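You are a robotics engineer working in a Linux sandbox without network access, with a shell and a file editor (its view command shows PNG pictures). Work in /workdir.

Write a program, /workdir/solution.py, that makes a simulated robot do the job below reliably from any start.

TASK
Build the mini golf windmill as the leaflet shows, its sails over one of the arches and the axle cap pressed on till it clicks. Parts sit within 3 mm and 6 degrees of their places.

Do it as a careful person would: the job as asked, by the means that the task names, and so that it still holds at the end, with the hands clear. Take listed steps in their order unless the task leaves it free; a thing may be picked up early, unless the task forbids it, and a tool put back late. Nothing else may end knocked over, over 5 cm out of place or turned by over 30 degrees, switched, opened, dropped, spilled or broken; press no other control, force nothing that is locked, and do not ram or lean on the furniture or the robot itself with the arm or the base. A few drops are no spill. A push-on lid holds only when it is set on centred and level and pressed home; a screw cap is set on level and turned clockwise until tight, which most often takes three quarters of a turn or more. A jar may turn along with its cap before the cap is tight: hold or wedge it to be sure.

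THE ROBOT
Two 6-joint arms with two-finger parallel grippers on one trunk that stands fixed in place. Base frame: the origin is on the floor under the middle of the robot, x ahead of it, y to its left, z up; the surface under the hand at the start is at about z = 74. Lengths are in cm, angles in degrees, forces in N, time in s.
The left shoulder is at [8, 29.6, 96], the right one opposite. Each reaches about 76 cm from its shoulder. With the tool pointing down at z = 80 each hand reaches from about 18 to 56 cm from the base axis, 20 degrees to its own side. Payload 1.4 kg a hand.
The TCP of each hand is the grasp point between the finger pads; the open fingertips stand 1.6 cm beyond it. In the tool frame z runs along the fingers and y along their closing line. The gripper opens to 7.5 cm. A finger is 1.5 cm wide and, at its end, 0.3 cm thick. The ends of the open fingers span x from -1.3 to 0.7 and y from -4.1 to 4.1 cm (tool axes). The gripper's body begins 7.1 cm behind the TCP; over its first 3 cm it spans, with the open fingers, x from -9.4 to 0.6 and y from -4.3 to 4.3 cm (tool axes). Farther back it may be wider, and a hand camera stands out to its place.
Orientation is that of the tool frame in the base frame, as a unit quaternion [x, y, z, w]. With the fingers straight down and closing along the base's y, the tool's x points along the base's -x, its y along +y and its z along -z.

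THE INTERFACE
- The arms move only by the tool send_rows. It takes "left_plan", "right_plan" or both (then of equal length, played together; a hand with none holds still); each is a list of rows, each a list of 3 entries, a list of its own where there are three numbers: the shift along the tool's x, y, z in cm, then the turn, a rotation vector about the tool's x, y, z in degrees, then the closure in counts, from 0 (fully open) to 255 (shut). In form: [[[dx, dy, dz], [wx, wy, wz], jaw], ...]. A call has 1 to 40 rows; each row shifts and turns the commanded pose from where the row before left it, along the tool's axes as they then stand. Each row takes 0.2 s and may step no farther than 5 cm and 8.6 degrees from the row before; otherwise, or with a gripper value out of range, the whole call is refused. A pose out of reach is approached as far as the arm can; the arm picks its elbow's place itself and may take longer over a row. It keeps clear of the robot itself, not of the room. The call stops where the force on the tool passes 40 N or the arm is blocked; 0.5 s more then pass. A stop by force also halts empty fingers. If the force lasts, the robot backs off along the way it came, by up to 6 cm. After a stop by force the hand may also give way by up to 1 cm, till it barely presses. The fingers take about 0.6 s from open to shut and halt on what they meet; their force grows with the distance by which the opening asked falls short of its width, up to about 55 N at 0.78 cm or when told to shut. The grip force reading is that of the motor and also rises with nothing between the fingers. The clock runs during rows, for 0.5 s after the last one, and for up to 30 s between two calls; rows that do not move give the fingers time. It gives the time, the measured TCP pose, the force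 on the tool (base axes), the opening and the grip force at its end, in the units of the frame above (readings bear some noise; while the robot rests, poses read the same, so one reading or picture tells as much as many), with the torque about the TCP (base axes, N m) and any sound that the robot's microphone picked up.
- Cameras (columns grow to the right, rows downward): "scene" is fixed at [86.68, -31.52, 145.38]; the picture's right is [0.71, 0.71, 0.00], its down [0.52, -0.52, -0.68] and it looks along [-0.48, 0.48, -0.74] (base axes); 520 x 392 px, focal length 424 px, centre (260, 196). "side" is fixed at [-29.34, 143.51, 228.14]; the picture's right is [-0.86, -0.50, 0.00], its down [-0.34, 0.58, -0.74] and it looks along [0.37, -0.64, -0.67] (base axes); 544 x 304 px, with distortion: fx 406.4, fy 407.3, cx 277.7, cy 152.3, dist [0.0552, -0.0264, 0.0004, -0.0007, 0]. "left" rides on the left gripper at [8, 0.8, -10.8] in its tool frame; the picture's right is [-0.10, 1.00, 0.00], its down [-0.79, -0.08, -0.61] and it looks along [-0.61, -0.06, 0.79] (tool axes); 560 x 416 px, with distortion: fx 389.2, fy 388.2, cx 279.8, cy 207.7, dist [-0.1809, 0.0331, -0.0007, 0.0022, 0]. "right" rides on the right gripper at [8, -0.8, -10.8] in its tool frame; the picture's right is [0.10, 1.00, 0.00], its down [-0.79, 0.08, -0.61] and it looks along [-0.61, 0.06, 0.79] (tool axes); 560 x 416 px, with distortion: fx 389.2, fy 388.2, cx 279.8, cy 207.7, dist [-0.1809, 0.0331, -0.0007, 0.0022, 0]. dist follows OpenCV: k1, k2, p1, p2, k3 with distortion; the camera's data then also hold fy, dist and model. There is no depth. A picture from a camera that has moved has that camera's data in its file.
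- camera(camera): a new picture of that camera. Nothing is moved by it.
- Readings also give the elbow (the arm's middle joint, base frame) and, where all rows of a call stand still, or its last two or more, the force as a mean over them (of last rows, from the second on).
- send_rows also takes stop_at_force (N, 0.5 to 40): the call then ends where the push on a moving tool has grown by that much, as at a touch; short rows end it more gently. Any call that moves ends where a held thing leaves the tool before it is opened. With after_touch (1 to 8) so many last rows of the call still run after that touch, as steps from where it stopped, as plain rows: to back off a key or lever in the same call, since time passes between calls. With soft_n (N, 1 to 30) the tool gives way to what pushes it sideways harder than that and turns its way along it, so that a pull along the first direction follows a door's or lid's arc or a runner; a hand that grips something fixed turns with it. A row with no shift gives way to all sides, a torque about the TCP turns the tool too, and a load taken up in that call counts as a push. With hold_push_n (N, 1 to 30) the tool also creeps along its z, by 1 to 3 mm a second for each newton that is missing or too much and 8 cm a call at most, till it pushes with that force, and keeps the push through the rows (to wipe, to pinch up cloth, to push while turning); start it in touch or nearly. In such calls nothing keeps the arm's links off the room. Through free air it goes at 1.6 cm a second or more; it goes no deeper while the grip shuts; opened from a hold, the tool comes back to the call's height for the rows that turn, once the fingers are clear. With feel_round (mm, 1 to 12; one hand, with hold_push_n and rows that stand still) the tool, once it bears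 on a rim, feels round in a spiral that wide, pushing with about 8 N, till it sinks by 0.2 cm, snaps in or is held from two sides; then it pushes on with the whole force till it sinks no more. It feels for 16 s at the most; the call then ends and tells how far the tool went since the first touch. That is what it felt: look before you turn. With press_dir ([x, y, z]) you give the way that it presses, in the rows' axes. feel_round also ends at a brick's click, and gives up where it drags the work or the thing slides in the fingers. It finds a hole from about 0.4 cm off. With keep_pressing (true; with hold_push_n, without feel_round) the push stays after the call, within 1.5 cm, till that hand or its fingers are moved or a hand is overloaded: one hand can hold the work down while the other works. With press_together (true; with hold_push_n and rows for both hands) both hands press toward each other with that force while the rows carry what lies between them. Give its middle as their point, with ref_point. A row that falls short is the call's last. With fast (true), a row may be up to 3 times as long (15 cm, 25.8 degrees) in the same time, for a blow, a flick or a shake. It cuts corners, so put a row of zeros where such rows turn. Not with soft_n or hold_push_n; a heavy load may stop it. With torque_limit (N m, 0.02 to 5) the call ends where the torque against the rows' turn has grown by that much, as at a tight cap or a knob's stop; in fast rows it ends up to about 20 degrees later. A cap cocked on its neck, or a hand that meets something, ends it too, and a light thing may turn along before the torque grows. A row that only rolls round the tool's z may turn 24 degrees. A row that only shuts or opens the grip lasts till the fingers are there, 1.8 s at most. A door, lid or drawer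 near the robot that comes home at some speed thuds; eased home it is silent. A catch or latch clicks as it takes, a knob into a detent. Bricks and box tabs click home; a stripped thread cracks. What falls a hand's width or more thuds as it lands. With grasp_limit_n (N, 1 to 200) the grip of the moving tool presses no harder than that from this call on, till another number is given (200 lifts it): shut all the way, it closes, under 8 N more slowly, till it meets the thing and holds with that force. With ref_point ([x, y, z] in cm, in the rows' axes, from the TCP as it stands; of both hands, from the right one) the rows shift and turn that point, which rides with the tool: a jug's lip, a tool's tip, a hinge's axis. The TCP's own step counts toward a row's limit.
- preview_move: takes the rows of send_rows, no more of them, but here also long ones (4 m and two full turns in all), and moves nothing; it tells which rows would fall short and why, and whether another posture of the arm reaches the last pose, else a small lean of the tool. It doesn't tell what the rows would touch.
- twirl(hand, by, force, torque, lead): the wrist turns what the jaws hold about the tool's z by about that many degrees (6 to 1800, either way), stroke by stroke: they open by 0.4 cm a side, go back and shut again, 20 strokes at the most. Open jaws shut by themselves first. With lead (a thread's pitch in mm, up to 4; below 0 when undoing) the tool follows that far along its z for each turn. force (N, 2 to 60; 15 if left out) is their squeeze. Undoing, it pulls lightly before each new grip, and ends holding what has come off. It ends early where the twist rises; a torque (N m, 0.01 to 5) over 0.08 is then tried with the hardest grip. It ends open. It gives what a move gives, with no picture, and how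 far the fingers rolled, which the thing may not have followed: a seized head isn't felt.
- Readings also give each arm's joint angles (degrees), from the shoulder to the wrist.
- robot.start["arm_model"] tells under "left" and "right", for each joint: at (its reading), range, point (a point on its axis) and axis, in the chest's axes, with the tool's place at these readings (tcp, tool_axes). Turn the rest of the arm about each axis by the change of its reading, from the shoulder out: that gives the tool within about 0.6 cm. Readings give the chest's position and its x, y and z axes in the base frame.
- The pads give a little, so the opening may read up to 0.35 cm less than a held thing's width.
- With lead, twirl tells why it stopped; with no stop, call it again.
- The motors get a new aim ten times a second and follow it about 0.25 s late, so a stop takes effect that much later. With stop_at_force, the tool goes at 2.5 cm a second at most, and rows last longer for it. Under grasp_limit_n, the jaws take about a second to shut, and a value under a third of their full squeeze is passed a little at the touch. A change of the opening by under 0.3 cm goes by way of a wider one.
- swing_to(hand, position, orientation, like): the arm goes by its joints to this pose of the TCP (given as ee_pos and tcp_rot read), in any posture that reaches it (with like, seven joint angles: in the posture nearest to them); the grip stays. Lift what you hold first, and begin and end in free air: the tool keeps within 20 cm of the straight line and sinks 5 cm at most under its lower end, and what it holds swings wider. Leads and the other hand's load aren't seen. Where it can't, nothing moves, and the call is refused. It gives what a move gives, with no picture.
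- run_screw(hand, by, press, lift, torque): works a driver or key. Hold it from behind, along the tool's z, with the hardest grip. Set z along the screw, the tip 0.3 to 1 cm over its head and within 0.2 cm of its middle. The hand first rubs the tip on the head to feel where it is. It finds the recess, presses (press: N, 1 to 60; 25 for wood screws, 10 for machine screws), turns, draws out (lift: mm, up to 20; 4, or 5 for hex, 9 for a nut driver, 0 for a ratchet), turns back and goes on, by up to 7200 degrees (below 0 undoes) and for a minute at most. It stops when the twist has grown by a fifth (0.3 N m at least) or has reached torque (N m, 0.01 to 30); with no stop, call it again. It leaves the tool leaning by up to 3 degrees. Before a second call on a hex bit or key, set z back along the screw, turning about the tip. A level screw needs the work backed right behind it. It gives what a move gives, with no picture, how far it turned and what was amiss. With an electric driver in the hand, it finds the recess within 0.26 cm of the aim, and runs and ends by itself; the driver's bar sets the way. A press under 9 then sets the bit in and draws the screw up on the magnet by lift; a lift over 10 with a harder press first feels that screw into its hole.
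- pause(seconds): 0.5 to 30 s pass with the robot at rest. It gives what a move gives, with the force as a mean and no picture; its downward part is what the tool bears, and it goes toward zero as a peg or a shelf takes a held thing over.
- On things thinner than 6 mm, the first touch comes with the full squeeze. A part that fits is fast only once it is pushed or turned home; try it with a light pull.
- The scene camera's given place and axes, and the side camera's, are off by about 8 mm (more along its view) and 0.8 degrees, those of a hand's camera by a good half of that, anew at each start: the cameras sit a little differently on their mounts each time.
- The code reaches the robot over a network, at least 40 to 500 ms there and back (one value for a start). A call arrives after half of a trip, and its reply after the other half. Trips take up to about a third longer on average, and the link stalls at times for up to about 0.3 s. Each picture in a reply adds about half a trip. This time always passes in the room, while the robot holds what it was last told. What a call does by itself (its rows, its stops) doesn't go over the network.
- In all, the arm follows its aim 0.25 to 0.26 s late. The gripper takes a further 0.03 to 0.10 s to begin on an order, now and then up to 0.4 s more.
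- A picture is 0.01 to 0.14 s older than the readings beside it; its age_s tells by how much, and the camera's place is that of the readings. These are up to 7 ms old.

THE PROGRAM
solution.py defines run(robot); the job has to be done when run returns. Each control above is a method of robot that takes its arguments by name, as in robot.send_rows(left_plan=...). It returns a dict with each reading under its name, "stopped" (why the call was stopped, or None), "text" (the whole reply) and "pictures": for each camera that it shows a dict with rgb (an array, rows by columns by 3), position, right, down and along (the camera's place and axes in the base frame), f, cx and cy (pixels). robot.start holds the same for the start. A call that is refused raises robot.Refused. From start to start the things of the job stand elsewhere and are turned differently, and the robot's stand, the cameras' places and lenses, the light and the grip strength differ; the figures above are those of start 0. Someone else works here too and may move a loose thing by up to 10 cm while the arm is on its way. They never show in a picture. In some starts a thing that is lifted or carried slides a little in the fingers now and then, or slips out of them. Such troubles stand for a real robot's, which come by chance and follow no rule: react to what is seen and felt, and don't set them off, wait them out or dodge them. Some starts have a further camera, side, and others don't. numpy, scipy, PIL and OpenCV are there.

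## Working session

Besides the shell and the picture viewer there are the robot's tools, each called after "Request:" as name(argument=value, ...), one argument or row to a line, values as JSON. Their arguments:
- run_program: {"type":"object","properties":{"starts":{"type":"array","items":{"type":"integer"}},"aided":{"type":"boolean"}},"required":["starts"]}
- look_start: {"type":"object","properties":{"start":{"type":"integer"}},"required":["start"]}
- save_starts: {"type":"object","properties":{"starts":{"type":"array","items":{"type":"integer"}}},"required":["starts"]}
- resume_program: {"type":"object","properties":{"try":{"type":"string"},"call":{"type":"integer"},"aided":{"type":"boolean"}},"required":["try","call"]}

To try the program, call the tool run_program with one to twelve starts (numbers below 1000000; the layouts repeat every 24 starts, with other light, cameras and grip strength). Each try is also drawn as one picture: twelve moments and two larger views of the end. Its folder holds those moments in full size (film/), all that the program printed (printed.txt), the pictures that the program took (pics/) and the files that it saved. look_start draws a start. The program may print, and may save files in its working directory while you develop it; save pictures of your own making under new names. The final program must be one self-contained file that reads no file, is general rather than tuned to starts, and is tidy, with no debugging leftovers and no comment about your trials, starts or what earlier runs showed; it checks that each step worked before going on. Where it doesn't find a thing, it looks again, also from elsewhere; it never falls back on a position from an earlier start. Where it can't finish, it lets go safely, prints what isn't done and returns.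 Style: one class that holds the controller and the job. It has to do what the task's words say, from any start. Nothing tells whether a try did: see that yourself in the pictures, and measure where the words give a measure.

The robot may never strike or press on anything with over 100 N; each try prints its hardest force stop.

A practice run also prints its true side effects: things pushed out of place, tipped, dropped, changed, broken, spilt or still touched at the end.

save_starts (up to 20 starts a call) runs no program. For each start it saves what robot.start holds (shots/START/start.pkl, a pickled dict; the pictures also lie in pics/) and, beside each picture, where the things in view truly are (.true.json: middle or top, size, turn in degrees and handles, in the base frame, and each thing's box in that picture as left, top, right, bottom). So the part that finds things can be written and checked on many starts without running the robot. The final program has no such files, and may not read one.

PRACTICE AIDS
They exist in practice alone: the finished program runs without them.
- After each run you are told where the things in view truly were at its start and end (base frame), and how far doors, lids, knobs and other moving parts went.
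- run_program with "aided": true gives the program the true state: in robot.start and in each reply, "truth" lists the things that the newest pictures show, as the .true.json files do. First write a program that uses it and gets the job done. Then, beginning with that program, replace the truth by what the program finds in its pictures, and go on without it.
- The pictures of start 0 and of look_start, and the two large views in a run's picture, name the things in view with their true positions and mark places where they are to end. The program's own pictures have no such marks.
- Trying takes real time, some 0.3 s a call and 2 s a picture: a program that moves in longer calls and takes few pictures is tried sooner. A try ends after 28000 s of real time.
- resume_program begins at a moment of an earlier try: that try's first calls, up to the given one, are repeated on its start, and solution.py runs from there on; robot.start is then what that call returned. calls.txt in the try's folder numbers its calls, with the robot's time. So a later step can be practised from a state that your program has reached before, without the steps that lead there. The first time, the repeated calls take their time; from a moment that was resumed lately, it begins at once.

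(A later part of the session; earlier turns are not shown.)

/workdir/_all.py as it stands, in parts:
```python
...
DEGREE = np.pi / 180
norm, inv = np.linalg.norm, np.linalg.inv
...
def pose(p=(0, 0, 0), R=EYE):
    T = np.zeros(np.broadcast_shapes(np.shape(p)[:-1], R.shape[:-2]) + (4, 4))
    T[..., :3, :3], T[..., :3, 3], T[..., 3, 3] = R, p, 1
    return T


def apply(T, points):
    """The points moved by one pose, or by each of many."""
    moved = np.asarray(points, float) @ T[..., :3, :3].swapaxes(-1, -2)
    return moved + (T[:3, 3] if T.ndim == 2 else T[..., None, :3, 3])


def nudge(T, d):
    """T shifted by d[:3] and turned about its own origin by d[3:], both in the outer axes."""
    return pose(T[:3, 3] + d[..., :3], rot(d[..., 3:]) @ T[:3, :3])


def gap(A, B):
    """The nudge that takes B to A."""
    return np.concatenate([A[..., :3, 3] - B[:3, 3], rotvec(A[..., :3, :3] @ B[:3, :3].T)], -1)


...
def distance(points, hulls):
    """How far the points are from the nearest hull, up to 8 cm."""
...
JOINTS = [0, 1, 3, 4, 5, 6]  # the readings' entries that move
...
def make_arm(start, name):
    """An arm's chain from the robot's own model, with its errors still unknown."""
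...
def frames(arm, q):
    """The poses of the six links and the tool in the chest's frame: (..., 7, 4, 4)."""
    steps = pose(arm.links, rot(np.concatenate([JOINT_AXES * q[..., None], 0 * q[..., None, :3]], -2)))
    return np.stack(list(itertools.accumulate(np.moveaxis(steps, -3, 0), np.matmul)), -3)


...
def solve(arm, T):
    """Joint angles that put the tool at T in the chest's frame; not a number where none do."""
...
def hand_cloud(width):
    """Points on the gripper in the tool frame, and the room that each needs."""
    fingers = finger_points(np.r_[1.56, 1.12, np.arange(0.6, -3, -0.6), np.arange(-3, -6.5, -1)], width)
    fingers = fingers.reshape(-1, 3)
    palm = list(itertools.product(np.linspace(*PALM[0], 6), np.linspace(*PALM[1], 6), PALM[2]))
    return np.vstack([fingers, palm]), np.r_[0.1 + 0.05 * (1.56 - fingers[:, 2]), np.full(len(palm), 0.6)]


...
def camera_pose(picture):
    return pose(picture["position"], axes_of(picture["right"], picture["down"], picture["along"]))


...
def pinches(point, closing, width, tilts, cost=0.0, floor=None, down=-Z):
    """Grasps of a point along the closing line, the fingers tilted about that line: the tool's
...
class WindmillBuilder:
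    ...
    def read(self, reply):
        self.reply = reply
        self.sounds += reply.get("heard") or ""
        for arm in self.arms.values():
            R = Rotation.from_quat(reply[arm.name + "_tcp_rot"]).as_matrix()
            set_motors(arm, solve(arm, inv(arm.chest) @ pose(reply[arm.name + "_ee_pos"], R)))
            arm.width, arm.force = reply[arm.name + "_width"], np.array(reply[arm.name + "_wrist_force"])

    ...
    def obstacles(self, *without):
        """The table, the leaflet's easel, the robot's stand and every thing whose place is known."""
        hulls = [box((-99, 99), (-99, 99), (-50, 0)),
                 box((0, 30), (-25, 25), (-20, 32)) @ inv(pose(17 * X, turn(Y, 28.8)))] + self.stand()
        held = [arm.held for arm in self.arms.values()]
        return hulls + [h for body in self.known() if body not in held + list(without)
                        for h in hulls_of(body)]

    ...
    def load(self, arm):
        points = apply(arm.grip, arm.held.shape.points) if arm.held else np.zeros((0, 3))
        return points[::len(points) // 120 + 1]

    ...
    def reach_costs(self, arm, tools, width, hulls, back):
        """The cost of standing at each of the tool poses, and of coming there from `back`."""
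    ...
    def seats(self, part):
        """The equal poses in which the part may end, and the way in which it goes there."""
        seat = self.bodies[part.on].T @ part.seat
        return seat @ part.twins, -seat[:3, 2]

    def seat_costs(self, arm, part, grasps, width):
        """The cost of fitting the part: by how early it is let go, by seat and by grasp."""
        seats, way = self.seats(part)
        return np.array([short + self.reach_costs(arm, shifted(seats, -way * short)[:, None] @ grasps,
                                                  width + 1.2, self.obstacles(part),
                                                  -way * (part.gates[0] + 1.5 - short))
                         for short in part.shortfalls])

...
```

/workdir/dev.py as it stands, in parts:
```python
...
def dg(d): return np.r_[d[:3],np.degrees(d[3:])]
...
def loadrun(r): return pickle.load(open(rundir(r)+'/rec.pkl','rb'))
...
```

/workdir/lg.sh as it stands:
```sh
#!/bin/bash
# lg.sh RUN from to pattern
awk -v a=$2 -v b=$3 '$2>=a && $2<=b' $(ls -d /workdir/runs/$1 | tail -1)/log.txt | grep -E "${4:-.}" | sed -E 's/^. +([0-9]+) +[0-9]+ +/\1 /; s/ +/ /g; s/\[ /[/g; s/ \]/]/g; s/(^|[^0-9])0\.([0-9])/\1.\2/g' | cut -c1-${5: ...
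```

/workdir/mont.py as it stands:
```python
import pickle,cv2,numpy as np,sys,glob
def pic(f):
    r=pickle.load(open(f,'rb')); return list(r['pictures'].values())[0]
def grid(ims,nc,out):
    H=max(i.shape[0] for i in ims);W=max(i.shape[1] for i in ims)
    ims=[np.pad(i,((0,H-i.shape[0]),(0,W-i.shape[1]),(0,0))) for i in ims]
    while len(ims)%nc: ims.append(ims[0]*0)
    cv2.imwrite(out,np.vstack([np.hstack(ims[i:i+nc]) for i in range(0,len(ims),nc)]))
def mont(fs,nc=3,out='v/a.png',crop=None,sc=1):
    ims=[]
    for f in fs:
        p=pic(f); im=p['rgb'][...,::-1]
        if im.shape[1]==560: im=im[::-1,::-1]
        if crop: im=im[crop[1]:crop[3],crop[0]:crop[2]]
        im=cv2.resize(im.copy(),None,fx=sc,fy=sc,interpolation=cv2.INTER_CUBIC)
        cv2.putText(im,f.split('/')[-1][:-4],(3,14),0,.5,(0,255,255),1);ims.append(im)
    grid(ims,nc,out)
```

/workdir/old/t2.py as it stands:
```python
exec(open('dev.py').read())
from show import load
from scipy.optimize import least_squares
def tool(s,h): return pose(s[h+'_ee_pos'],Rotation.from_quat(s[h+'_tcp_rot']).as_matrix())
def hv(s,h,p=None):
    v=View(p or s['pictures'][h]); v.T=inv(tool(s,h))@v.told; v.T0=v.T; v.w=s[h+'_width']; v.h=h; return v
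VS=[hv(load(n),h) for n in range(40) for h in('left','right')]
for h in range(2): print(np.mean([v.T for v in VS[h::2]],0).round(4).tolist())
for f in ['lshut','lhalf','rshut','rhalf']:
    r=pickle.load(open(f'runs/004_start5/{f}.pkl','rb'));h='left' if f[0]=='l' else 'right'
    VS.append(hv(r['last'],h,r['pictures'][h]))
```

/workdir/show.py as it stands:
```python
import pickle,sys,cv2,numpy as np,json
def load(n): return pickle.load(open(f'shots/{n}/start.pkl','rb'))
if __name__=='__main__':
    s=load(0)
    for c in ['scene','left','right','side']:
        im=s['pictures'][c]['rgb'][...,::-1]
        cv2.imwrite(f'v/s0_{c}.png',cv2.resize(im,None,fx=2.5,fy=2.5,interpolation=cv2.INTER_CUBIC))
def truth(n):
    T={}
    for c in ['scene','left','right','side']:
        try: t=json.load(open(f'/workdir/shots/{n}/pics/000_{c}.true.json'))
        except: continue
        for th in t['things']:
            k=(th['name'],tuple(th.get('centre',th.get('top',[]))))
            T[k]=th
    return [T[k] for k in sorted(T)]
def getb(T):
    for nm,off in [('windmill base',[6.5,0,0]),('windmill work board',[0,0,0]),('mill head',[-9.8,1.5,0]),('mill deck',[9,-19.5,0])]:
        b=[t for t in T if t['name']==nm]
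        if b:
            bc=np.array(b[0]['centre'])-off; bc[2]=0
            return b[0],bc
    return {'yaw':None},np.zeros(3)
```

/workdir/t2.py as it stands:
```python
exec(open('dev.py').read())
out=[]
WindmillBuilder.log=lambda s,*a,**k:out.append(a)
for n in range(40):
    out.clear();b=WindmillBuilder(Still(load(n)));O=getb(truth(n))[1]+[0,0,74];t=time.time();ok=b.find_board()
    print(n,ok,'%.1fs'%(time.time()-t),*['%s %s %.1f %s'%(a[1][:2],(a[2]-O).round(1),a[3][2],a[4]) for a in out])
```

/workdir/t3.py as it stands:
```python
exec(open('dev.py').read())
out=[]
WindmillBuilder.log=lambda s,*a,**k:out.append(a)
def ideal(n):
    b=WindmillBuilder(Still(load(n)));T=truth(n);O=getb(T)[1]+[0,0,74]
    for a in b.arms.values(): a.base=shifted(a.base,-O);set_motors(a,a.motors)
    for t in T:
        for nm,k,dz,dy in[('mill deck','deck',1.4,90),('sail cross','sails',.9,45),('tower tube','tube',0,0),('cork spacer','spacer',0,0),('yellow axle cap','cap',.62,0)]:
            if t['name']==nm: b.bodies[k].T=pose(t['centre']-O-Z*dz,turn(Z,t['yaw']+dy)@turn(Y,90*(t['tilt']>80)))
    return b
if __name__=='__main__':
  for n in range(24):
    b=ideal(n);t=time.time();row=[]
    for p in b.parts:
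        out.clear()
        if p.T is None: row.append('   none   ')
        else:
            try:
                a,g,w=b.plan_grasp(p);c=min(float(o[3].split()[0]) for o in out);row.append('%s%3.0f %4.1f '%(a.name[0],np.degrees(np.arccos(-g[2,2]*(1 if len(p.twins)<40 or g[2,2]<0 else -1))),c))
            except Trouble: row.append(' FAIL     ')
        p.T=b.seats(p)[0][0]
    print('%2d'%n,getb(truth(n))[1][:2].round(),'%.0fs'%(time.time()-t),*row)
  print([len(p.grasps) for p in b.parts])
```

```bash
cd /workdir && df -h . | tail -1; ./lg.sh '016*' 0 999 'STEP|pic|see|pause'
```

```text
/dev/vda        252G  2.7G   79G   4% /
5 STEP 203.2 [-.44 -.06 1.44 -2.16 -2.99 .11] [-.19 -.22 1.22 -.26 -.16 -.16] [-.23 -.25 -.4 -.17 .65 -.02] [2. .7 1.]
6 pic [0. -.12 .94 -.14 -.02 -.01] [-.26 -.12 -.36 -.27 .62 .01]
7 pic [-0. -.13 .97 -.16 -.03 -.01] [-.26 -.12 -.37 -.26 .62 .01]
8 pic [-0. -.12 .97 -.16 -.02 -.01] [-.26 -.12 -.37 -.27 .62 .01]
9 pic [-0. -.12 .96 -.15 -.02 -.01] [-.26 -.12 -.37 -.27 .63 0.]
10 pic [-0. -.12 .96 -.15 -.02 -.01] [-.26 -.12 -.37 -.27 .63 0.]
11 pic [-0. -.11 .95 -.15 -.02 -.01] [-.26 -.12 -.37 -.27 .63 0.]
12 pic [-0. -.11 .94 -.14 -.03 -.01] [-.26 -.12 -.37 -.27 .63 .01]
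13 pause 205.8 [-.18 -.26 1.33 -.34 -.16 -.15] [-.24 -.25 -.42 -.17 .65 -.02] [1. .6 .7]
14 STEP 206.7 [-.44 -.14 2.26 -2.91 -2.99 .12] [-.16 -.29 2.25 -1.02 -.06 -.11] [-.29 -.29 -.82 -.34 .82 -.07] [2.4 1.9 1.5]
15 pic [0. -.24 2.18 -1.1 -.02 -.03] [-.31 -.15 -.82 -.33 .76 .02]
16 pic [0. -.24 2.18 -1.17 -.03 -.03] [-.29 -.14 -.82 -.3 .69 .02]
17 pic [0. -.25 2.2 -1.19 -.03 -.03] [-.29 -.14 -.82 -.3 .68 .02]
18 pic [0. -.26 2.23 -1.21 -.03 -.03] [-.29 -.14 -.83 -.3 .68 .02]
19 pic [0. -.26 2.23 -1.21 -.03 -.03] [-.29 -.14 -.83 -.3 .68 .02]
20 pic [0. -.25 2.22 -1.21 -.03 -.04] [-.29 -.14 -.83 -.3 .69 .03]
21 pic [0. -.25 2.22 -1.2 -.03 -.04] [-.29 -.14 -.83 -.3 .69 .03]
22 pause 209.2 [-.16 -.24 2.28 -1.2 -.12 -.15] [-.25 -.24 -.86 -.25 .73 -.01] [1.7 .8 2.]
23 STEP 210.0 [-.11 .22 1.64 -2.81 -2.92 .47] [.06 .01 1.71 -1.03 -.14 -.24] [-.22 -.02 -.8 -.17 .57 .28] [-5.7 -2.8 -1.7]
24 pic [.24 -.04 1.69 -1.09 -.05 -.01] [-.27 .11 -.75 -.2 .53 .25]
25 pic [.24 -.04 1.7 -1.09 -.05 -.01] [-.27 .11 -.75 -.2 .53 .25]
26 pic [.24 -.05 1.71 -1.1 -.05 -.01] [-.27 .11 -.75 -.2 .53 .25]
27 pic [.24 -.05 1.71 -1.1 -.05 -.01] [-.27 .11 -.75 -.2 .53 .25]
28 pic [.24 -.05 1.71 -1.1 -.05 -.01] [-.27 .11 -.75 -.2 .53 .25]
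29 pic [.25 -.04 1.7 -1.11 -.05 0.] [-.27 .12 -.75 -.2 .52 .25]
30 pic [.25 -.01 1.64 -1.08 -.05 -0.] [-.26 .12 -.75 -.2 .52 .25]
31 pause 212.6 [.07 .07 1.62 -1. -.14 -.22] [-.21 -0. -.8 -.17 .57 .28] [-5.2 -2.2 -.7]
32 STEP 213.4 [-.11 .15 2.44 -3.54 -2.92 .48] [.11 .05 2.14 -1.4 -.1 -.22] [-.25 -.01 -1.02 -.25 .65 .3] [.9 .7 1.3]
33 see [-.24 .11 -.99 -.14 .64 0.]
34 see [-.21 .12 -.99 -.1 .62 .02]
35 see [-.22 .11 -.99 -.11 .62 .02]
36 see [-.22 .11 -1. -.07 .59 .03]
37 see [-.22 .12 -1. -.06 .6 .03]
38 see [-.21 .15 -1. -.09 .58 .02]
39 see [-.22 .14 -1.01 -.12 .63 .02]
40 pause 216.6 [.1 .01 2.28 -1.61 -.13 -.19] [-.22 .01 -1.04 -.17 .57 .28] [1.5 -.5 .2]
41 STEP 217.4 [-.11 .09 3.22 -4.27 -2.91 .48] [.01 -.09 2.84 -2.16 -.19 -.26] [-.17 -.04 -1.21 -.1 .49 .26] [1.3 -.9 .8]
42 see [-.23 .1 -1.21 -.11 .64 .07]
43 see [-.2 .11 -1.25 -.11 .58 .07]
44 see [-.19 .1 -1.25 -.13 .6 .09]
45 see [-.19 .11 -1.25 -.11 .6 .07]
46 see [-.2 .09 -1.26 -.15 .6 .08]
47 see [-.2 .1 -1.26 -.15 .62 .07]
48 see [-.19 .14 -1.26 -.11 .59 .06]
49 pause 220.5 [.03 -.11 3.06 -2.37 -.18 -.23] [-.18 -.02 -1.29 -.09 .49 .26] [1.1 0. 1.7]
50 STEP 221.4 [.21 .45 2.6 -4.17 -2.84 .83] [.31 .1 2.78 -2.43 -.03 -.11] [-.18 .2 -1.33 -.17 .38 .39] [-6.2 -2. -.9]
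51 see [-.18 .34 -1.28 -.1 .55 .23]
52 see [-.17 .38 -1.28 -.04 .51 .24]
53 see [-.18 .35 -1.28 -.06 .56 .27]
54 see [-.18 .35 -1.28 -.06 .54 .26]
55 see [-.17 .39 -1.28 -.02 .52 .25]
56 see [-.18 .34 -1.29 -.06 .55 .27]
57 see [-.18 .31 -1.29 -.05 .54 .3]
58 pause 224.4 [.35 .15 2.7 -2.42 -.03 -.06] [-.18 .24 -1.33 -.17 .38 .39] [-4.4 -1.5 -1.1]
```

```bash
cd /workdir && cat > t11.py <<'E'
exec(open('dev.py').read())
np.set_printoptions(precision=3)
ref=None
for r in ['015_start14','015_start3','015_start8','015_start12']:
  R=loadrun(r)[0]
  for side in ['right']:
    arm=make_arm(R[0][2],side);L=[];J=[]
    if ref is None: ref=arm.told_mount
    for i,(k,kw,r) in enumerate(R):
        if isinstance(r,str):continue
        if side+'_ee_pos' in r: T=pose(r[side+'_ee_pos'],Rotation.from_quat(r[side+'_tcp_rot']).as_matrix());ja=np.array(r[side+'_joint angles'])[JOINTS];J.append((ja-[0,0,0,0,90,0])-solve(arm,inv(arm.chest)@T)/DEGREE)
        if side in r.get('pictures',{}): L.append(dg(gap(inv(T)@camera_pose(r['pictures'][side]),ref)))
    L=np.array(L);print(len(L),'told',dg(gap(arm.told_mount,ref)),'\n first',L[0],'\n mean',L.mean(0),'sd',L.std(0),'\n joints',np.mean(J,0),np.std(J,0))
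print(nudge(ref,np.r_[L.mean(0)[:3],np.radians(L.mean(0)[3:])]))
E
python3 t11.py
```

```text
51 told [0. 0. 0. 0. 0. 0.] 
 first [-0.01  -0.006 -0.007 -0.003  0.049 -0.04 ] 
 mean [-0.112  0.027  0.028  0.003  0.026  0.005] sd [0.044 0.035 0.034 0.092 0.085 0.072] 
 joints [-0.018  0.005  0.04  -0.052 -0.011  0.011] [0.037 0.073 0.119 0.113 0.057 0.066]
97 told [ 0.005 -0.029 -0.022 -0.062  0.006 -0.085] 
 first [-0.008 -0.036 -0.031 -0.077  0.072 -0.119] 
 mean [-0.087  0.011 -0.013 -0.068 -0.017 -0.022] sd [0.054 0.053 0.039 0.104 0.117 0.12 ] 
 joints [ 0.014  0.018  0.01  -0.031  0.014  0.013] [0.038 0.059 0.076 0.098 0.074 0.071]
26 told [-0.08   0.015 -0.017 -0.062  0.071 -0.021] 
 first [-0.075  0.019 -0.014 -0.047  0.045 -0.015] 
 mean [-0.125  0.006  0.059 -0.024  0.02  -0.008] sd [0.058 0.041 0.017 0.055 0.056 0.057] 
 joints [-0.036 -0.022  0.005  0.022 -0.005 -0.031] [0.042 0.074 0.092 0.101 0.061 0.069]
63 told [0.085 0.025 0.078 0.039 0.044 0.032] 
 first [ 0.084  0.012  0.077 -0.035  0.052  0.038] 
 mean [ 0.013  0.015  0.117  0.029  0.036 -0.006] sd [0.052 0.027 0.037 0.056 0.106 0.066] 
 joints [-0.011 -0.022  0.029 -0.013  0.002 -0.01 ] [0.038 0.058 0.094 0.101 0.062 0.066]
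[[  0.098  -0.787  -0.609   8.064]
 [  0.995   0.078   0.059  -0.745]
 [  0.001  -0.612   0.791 -10.733]
 [  0.      0.      0.      1.   ]]
```

```bash
cd /workdir && cat > t11.py <<'E'
exec(open('dev.py').read())
np.set_printoptions(precision=3)
for side in ['right','left']:
  ref=None
  for r in ['015_start14','015_start3','015_start8','015_start12']:
    R=loadrun(r)[0]
    arm=make_arm(R[0][2],side);L=[];J=[];C=[];sg=-arm.side
    if ref is None: ref=arm.told_mount
    ch=pose([0,0,96])
    for i,(k,kw,r) in enumerate(R):
        if isinstance(r,str):continue
        if side+'_ee_pos' in r:
            T=pose(r[side+'_ee_pos'],Rotation.from_quat(r[side+'_tcp_rot']).as_matrix());ja=np.array(r[side+'_joint angles'])[JOINTS]
            F=ch@frames(arm,np.radians(ja-[0,0,0,0,90,0])*[sg,1,1,1,sg,sg])[6];J.append(dg(gap(T,F)));C.append(r['chest position'])
        if side in r.get('pictures',{}): L.append(dg(gap(inv(F)@camera_pose(r['pictures'][side]),ref)))
    L=np.array(L);print(len(L),'cam-FK first',L[0],'\n mean',L.mean(0),'sd',L.std(0),'\n ee-FK',np.mean(J,0),np.std(J,0),np.std(C,0))
    print(arm.links[arm.links.round(1)!=0])
E
python3 t11.py; python3 -c "
import pickle
print(pickle.load(open('/workdir/shots/3/start.pkl','rb'))['arm_model']['right'])"
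```

```text
51 cam-FK first [-0.006 -0.008 -0.01  -0.008 -0.057  0.016] 
 mean [-0.125  0.022  0.023 -0.002  0.037 -0.014] sd [0.05  0.034 0.043 0.089 0.085 0.07 ] 
 ee-FK [ 0.001  0.003  0.007 -0.013 -0.003  0.012] [0.024 0.024 0.03  0.057 0.069 0.066] [0.003 0.    0.   ]
[  6.    -30.      1.998  26.399  -5.998  24.504   7.398   4.406  16.628]
97 cam-FK first [ 0.005 -0.051 -0.037 -0.091  0.009 -0.076] 
 mean [-0.084  0.009 -0.01  -0.065 -0.014 -0.012] sd [0.055 0.052 0.042 0.093 0.104 0.122] 
 ee-FK [-0.002 -0.005 -0.007  0.002  0.005 -0.007] [0.02  0.022 0.028 0.059 0.058 0.073] [0.001 0.    0.   ]
[  6.    -30.      2.003  26.399  -6.001  24.498   7.396   4.397  16.633]
26 cam-FK first [-0.072  0.03  -0.004 -0.04   0.2    0.014] 
 mean [-0.122 -0.007  0.061 -0.03   0.019  0.017] sd [0.061 0.042 0.024 0.04  0.077 0.044] 
 ee-FK [ 0.003  0.    -0.005  0.002  0.007 -0.008] [0.023 0.021 0.027 0.058 0.075 0.051] [0.002 0.    0.   ]
[  6.    -30.      2.004  26.395  -6.005  24.5     7.396   4.401  16.634]
63 cam-FK first [ 0.087  0.027  0.073  0.072  0.08  -0.019] 
 mean [0.002 0.009 0.111 0.039 0.053 0.018] sd [0.052 0.029 0.036 0.048 0.103 0.055] 
 ee-FK [ 0.006 -0.006  0.006  0.001  0.011 -0.008] [0.019 0.022 0.026 0.056 0.062 0.064] [0.001 0.001 0.   ]
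[  6.    -30.      2.001  26.397  -6.009  24.504   7.401   4.402  16.631]
51 cam-FK first [-0.027  0.001  0.016  0.02  -0.01   0.07 ] 
 mean [ 0.064  0.035 -0.034 -0.011  0.013  0.01 ] sd [0.056 0.034 0.053 0.065 0.075 0.089] 
 ee-FK [ 0.004  0.002  0.     0.009 -0.004  0.015] [0.023 0.024 0.028 0.052 0.061 0.056] [0.003 0.    0.   ]
[ 6.    30.     1.995 26.402 -6.002 24.498  7.409  4.4   16.621]
101 cam-FK first [ 0.008  0.055 -0.039 -0.128 -0.044 -0.056] 
 mean [ 0.092  0.014 -0.013 -0.05   0.029 -0.042] sd [0.062 0.059 0.052 0.111 0.141 0.126] 
 ee-FK [ 0.    -0.003  0.002 -0.004  0.006 -0.01 ] [0.022 0.026 0.028 0.056 0.065 0.064] [0.001 0.    0.   ]
[ 6.    30.     1.996 26.405 -5.991 24.507  7.4    4.407 16.625]
28 cam-FK first [-0.001 -0.058 -0.02  -0.017  0.001 -0.007] 
 mean [ 0.049 -0.06   0.007 -0.03   0.041  0.006] sd [0.032 0.027 0.024 0.045 0.068 0.075] 
 ee-FK [ 0.    -0.    -0.003  0.002 -0.002  0.009] [0.023 0.023 0.032 0.055 0.064 0.06 ] [0.002 0.    0.   ]
[ 6.    30.     1.999 26.399 -6.004 24.505  7.402  4.397 16.627]
69 cam-FK first [-0.026 -0.01   0.021  0.073 -0.044 -0.027] 
 mean [0.06  0.031 0.016 0.054 0.006 0.013] sd [0.048 0.043 0.026 0.064 0.067 0.073] 
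 ee-FK [-0.    -0.003 -0.001  0.002 -0.002  0.001] [0.024 0.019 0.023 0.053 0.066 0.055] [0.001 0.001 0.   ]
[ 6.    30.     2.    26.396 -6.007 24.496  7.403  4.4   16.629]
{'at': [42.65, 14.05, 0.0, 85.03, 80.41, 89.67, 42.15], 'range': [[-148.0, 173.0], [-88.0, 118.0], [0.0, 0.0], [2.0, 175.0], [-88.0, 88.0], [2.0, 178.0], [-118.0, 118.0]], 'point': [[6.0, -30.0, -4.09], [7.47, -28.64, 0.0], [7.47, -28.64, 0.0], [12.18, -24.3, 25.61], [30.67, -7.27, 27.67], [33.63, -4.55, 20.31], [30.73, -7.19, 16.74]], 'axis': [[0.0, 0.0, 1.0], [-0.6776, 0.7355, 0.0], [0.0, 0.0, 0.0], [-0.6776, 0.7355, 0.0], [-0.6776, 0.7355, 0.0], [-0.7354, -0.6775, -0.009], [0.0028, 0.0103, -0.9999]], 'slides': [False, False, False, False, False, False, False], 'tcp': [26.37, -7.09, 3.63], 'tool_axes': [[-1.0, -0.0088, -0.0029], [-0.0088, 0.9999, 0.0102], [0.0028, 0.0103, -0.9999]]}
```

```bash
cd /workdir && cat > t12.py <<'E'
exec(open('t3.py').read().split("if __name__")[0])
for n in (0,4,7,9):
    b=ideal(n)
    for p in b.parts[:2]: p.T=b.seats(p)[0][0]
    p=b.parts[2];print(n,getb(truth(n))[1][:2].round())
    for arm in b.arms.values():
      for y,z in [(0,6.4),(0,6.9),(2.2,6.9),(5.0,6.8),(5.1,5.5)]:
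        G=np.array([g[0] for g in pinches([0,y,z],X,.6,np.arange(-90,91,5))])
        G=G[[distance(apply(T, hand_cloud(1.1)[0]), p.shape.hulls).min() > 0.05 for T in G]]
        c=b.seat_costs(arm,p,G,.6).min(1)-np.array(p.shortfalls)[:,None]
        pick=b.reach_costs(arm,p.T@p.twins[:,None]@G,2.6,b.obstacles(p),5*Z).min(0)
        if np.isfinite(c.min()): print(' ',arm.name[0],y,z,*['| %.1f lean %2.0f both %.1f'%(r.min(),np.degrees(np.arccos(-G[r.argmin(),2,2])),(r+pick).min()) for r in c])
E
python3 t12.py
```

```text
0 [49.  9.]
  l 0 6.4 | inf lean 90 both inf | inf lean 90 both inf | 1.9 lean 65 both 2.8
  l 0 6.9 | inf lean 90 both inf | inf lean 90 both inf | 1.6 lean 65 both 2.9
  l 2.2 6.9 | inf lean 90 both inf | 1.4 lean 65 both inf | 1.1 lean 65 both 3.0
  l 5.0 6.8 | inf lean 90 both inf | inf lean 90 both inf | 1.0 lean 65 both inf
  r 0 6.9 | inf lean 90 both inf | inf lean 90 both inf | 1.6 lean 75 both inf
  r 2.2 6.9 | inf lean 90 both inf | inf lean 90 both inf | 1.1 lean 75 both inf
  r 5.0 6.8 | inf lean 90 both inf | 1.0 lean 70 both inf | 0.7 lean 70 both inf
  r 5.1 5.5 | inf lean 90 both inf | 1.2 lean 65 both inf | 1.0 lean 70 both inf
4 [49.  4.]
  l 0 6.4 | inf lean 90 both inf | inf lean 90 both inf | 1.6 lean 65 both 2.8
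  l 0 6.9 | inf lean 90 both inf | inf lean 90 both inf | 1.2 lean 65 both 2.8
  l 2.2 6.9 | inf lean 90 both inf | 1.2 lean 65 both 3.6 | 0.9 lean 65 both 2.3
  l 5.0 6.8 | 1.2 lean 65 both inf | 1.0 lean 60 both 2.8 | 0.9 lean 70 both 2.4
  l 5.1 5.5 | 1.3 lean 65 both inf | 1.0 lean 65 both inf | 0.9 lean 55 both 2.6
  r 0 6.9 | inf lean 90 both inf | inf lean 90 both inf | 1.3 lean 70 both inf
  r 2.2 6.9 | inf lean 90 both inf | 1.3 lean 65 both inf | 1.0 lean 70 both 1.6
  r 5.0 6.8 | 1.1 lean 65 both inf | 0.8 lean 65 both inf | 0.8 lean 65 both inf
  r 5.1 5.5 | inf lean 90 both inf | 1.1 lean 65 both inf | 0.8 lean 65 both inf
7 [49. -6.]
  l 0 6.9 | inf lean 90 both inf | inf lean 90 both inf | 1.4 lean 70 both 4.2
  l 2.2 6.9 | inf lean 90 both inf | inf lean 90 both inf | 1.0 lean 70 both 4.3
  l 5.0 6.8 | 0.9 lean 65 both 3.4 | 0.7 lean 70 both 3.4 | 0.7 lean 70 both 3.4
  l 5.1 5.5 | 1.0 lean 65 both 3.8 | 0.8 lean 65 both 3.6 | 0.7 lean 70 both 3.6
  r 0 6.4 | inf lean 90 both inf | inf lean 90 both inf | 1.6 lean 65 both inf
  r 0 6.9 | inf lean 90 both inf | inf lean 90 both inf | 1.3 lean 65 both inf
  r 2.2 6.9 | inf lean 90 both inf | 1.3 lean 65 both 1.5 | 0.9 lean 65 both 1.2
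  r 5.0 6.8 | inf lean 90 both inf | 1.2 lean 60 both inf | 1.0 lean 70 both 1.2
  r 5.1 5.5 | inf lean 90 both inf | 1.6 lean 65 both inf | 1.1 lean 60 both inf
9 [44. -1.]
  l 0 6.4 | inf lean 90 both inf | 1.0 lean 45 both 1.4 | 0.5 lean 50 both 1.1
  l 0 6.9 | inf lean 90 both inf | 0.7 lean 50 both 1.1 | 0.4 lean 55 both 1.0
  l 2.2 6.9 | 0.6 lean 50 both 1.0 | 0.3 lean 55 both 0.8 | 0.2 lean 60 both 0.8
  l 5.0 6.8 | 0.2 lean 55 both 0.7 | 0.2 lean 55 both 0.6 | 0.2 lean 55 both 0.6
  l 5.1 5.5 | 0.3 lean 55 both 1.1 | 0.2 lean 55 both 0.8 | 0.2 lean 55 both 0.7
  r 0 6.4 | inf lean 90 both inf | 0.9 lean 45 both 1.2 | 0.4 lean 50 both 0.8
  r 0 6.9 | 2.5 lean 25 both inf | 0.7 lean 45 both 0.9 | 0.3 lean 55 both 0.7
  r 2.2 6.9 | 0.5 lean 50 both 0.9 | 0.3 lean 55 both 0.6 | 0.2 lean 55 both 0.5
  r 5.0 6.8 | 0.2 lean 55 both 1.2 | 0.2 lean 55 both 1.1 | 0.2 lean 55 both 1.0
  r 5.1 5.5 | 0.3 lean 55 both inf | 0.2 lean 55 both inf | 0.2 lean 50 both inf
```

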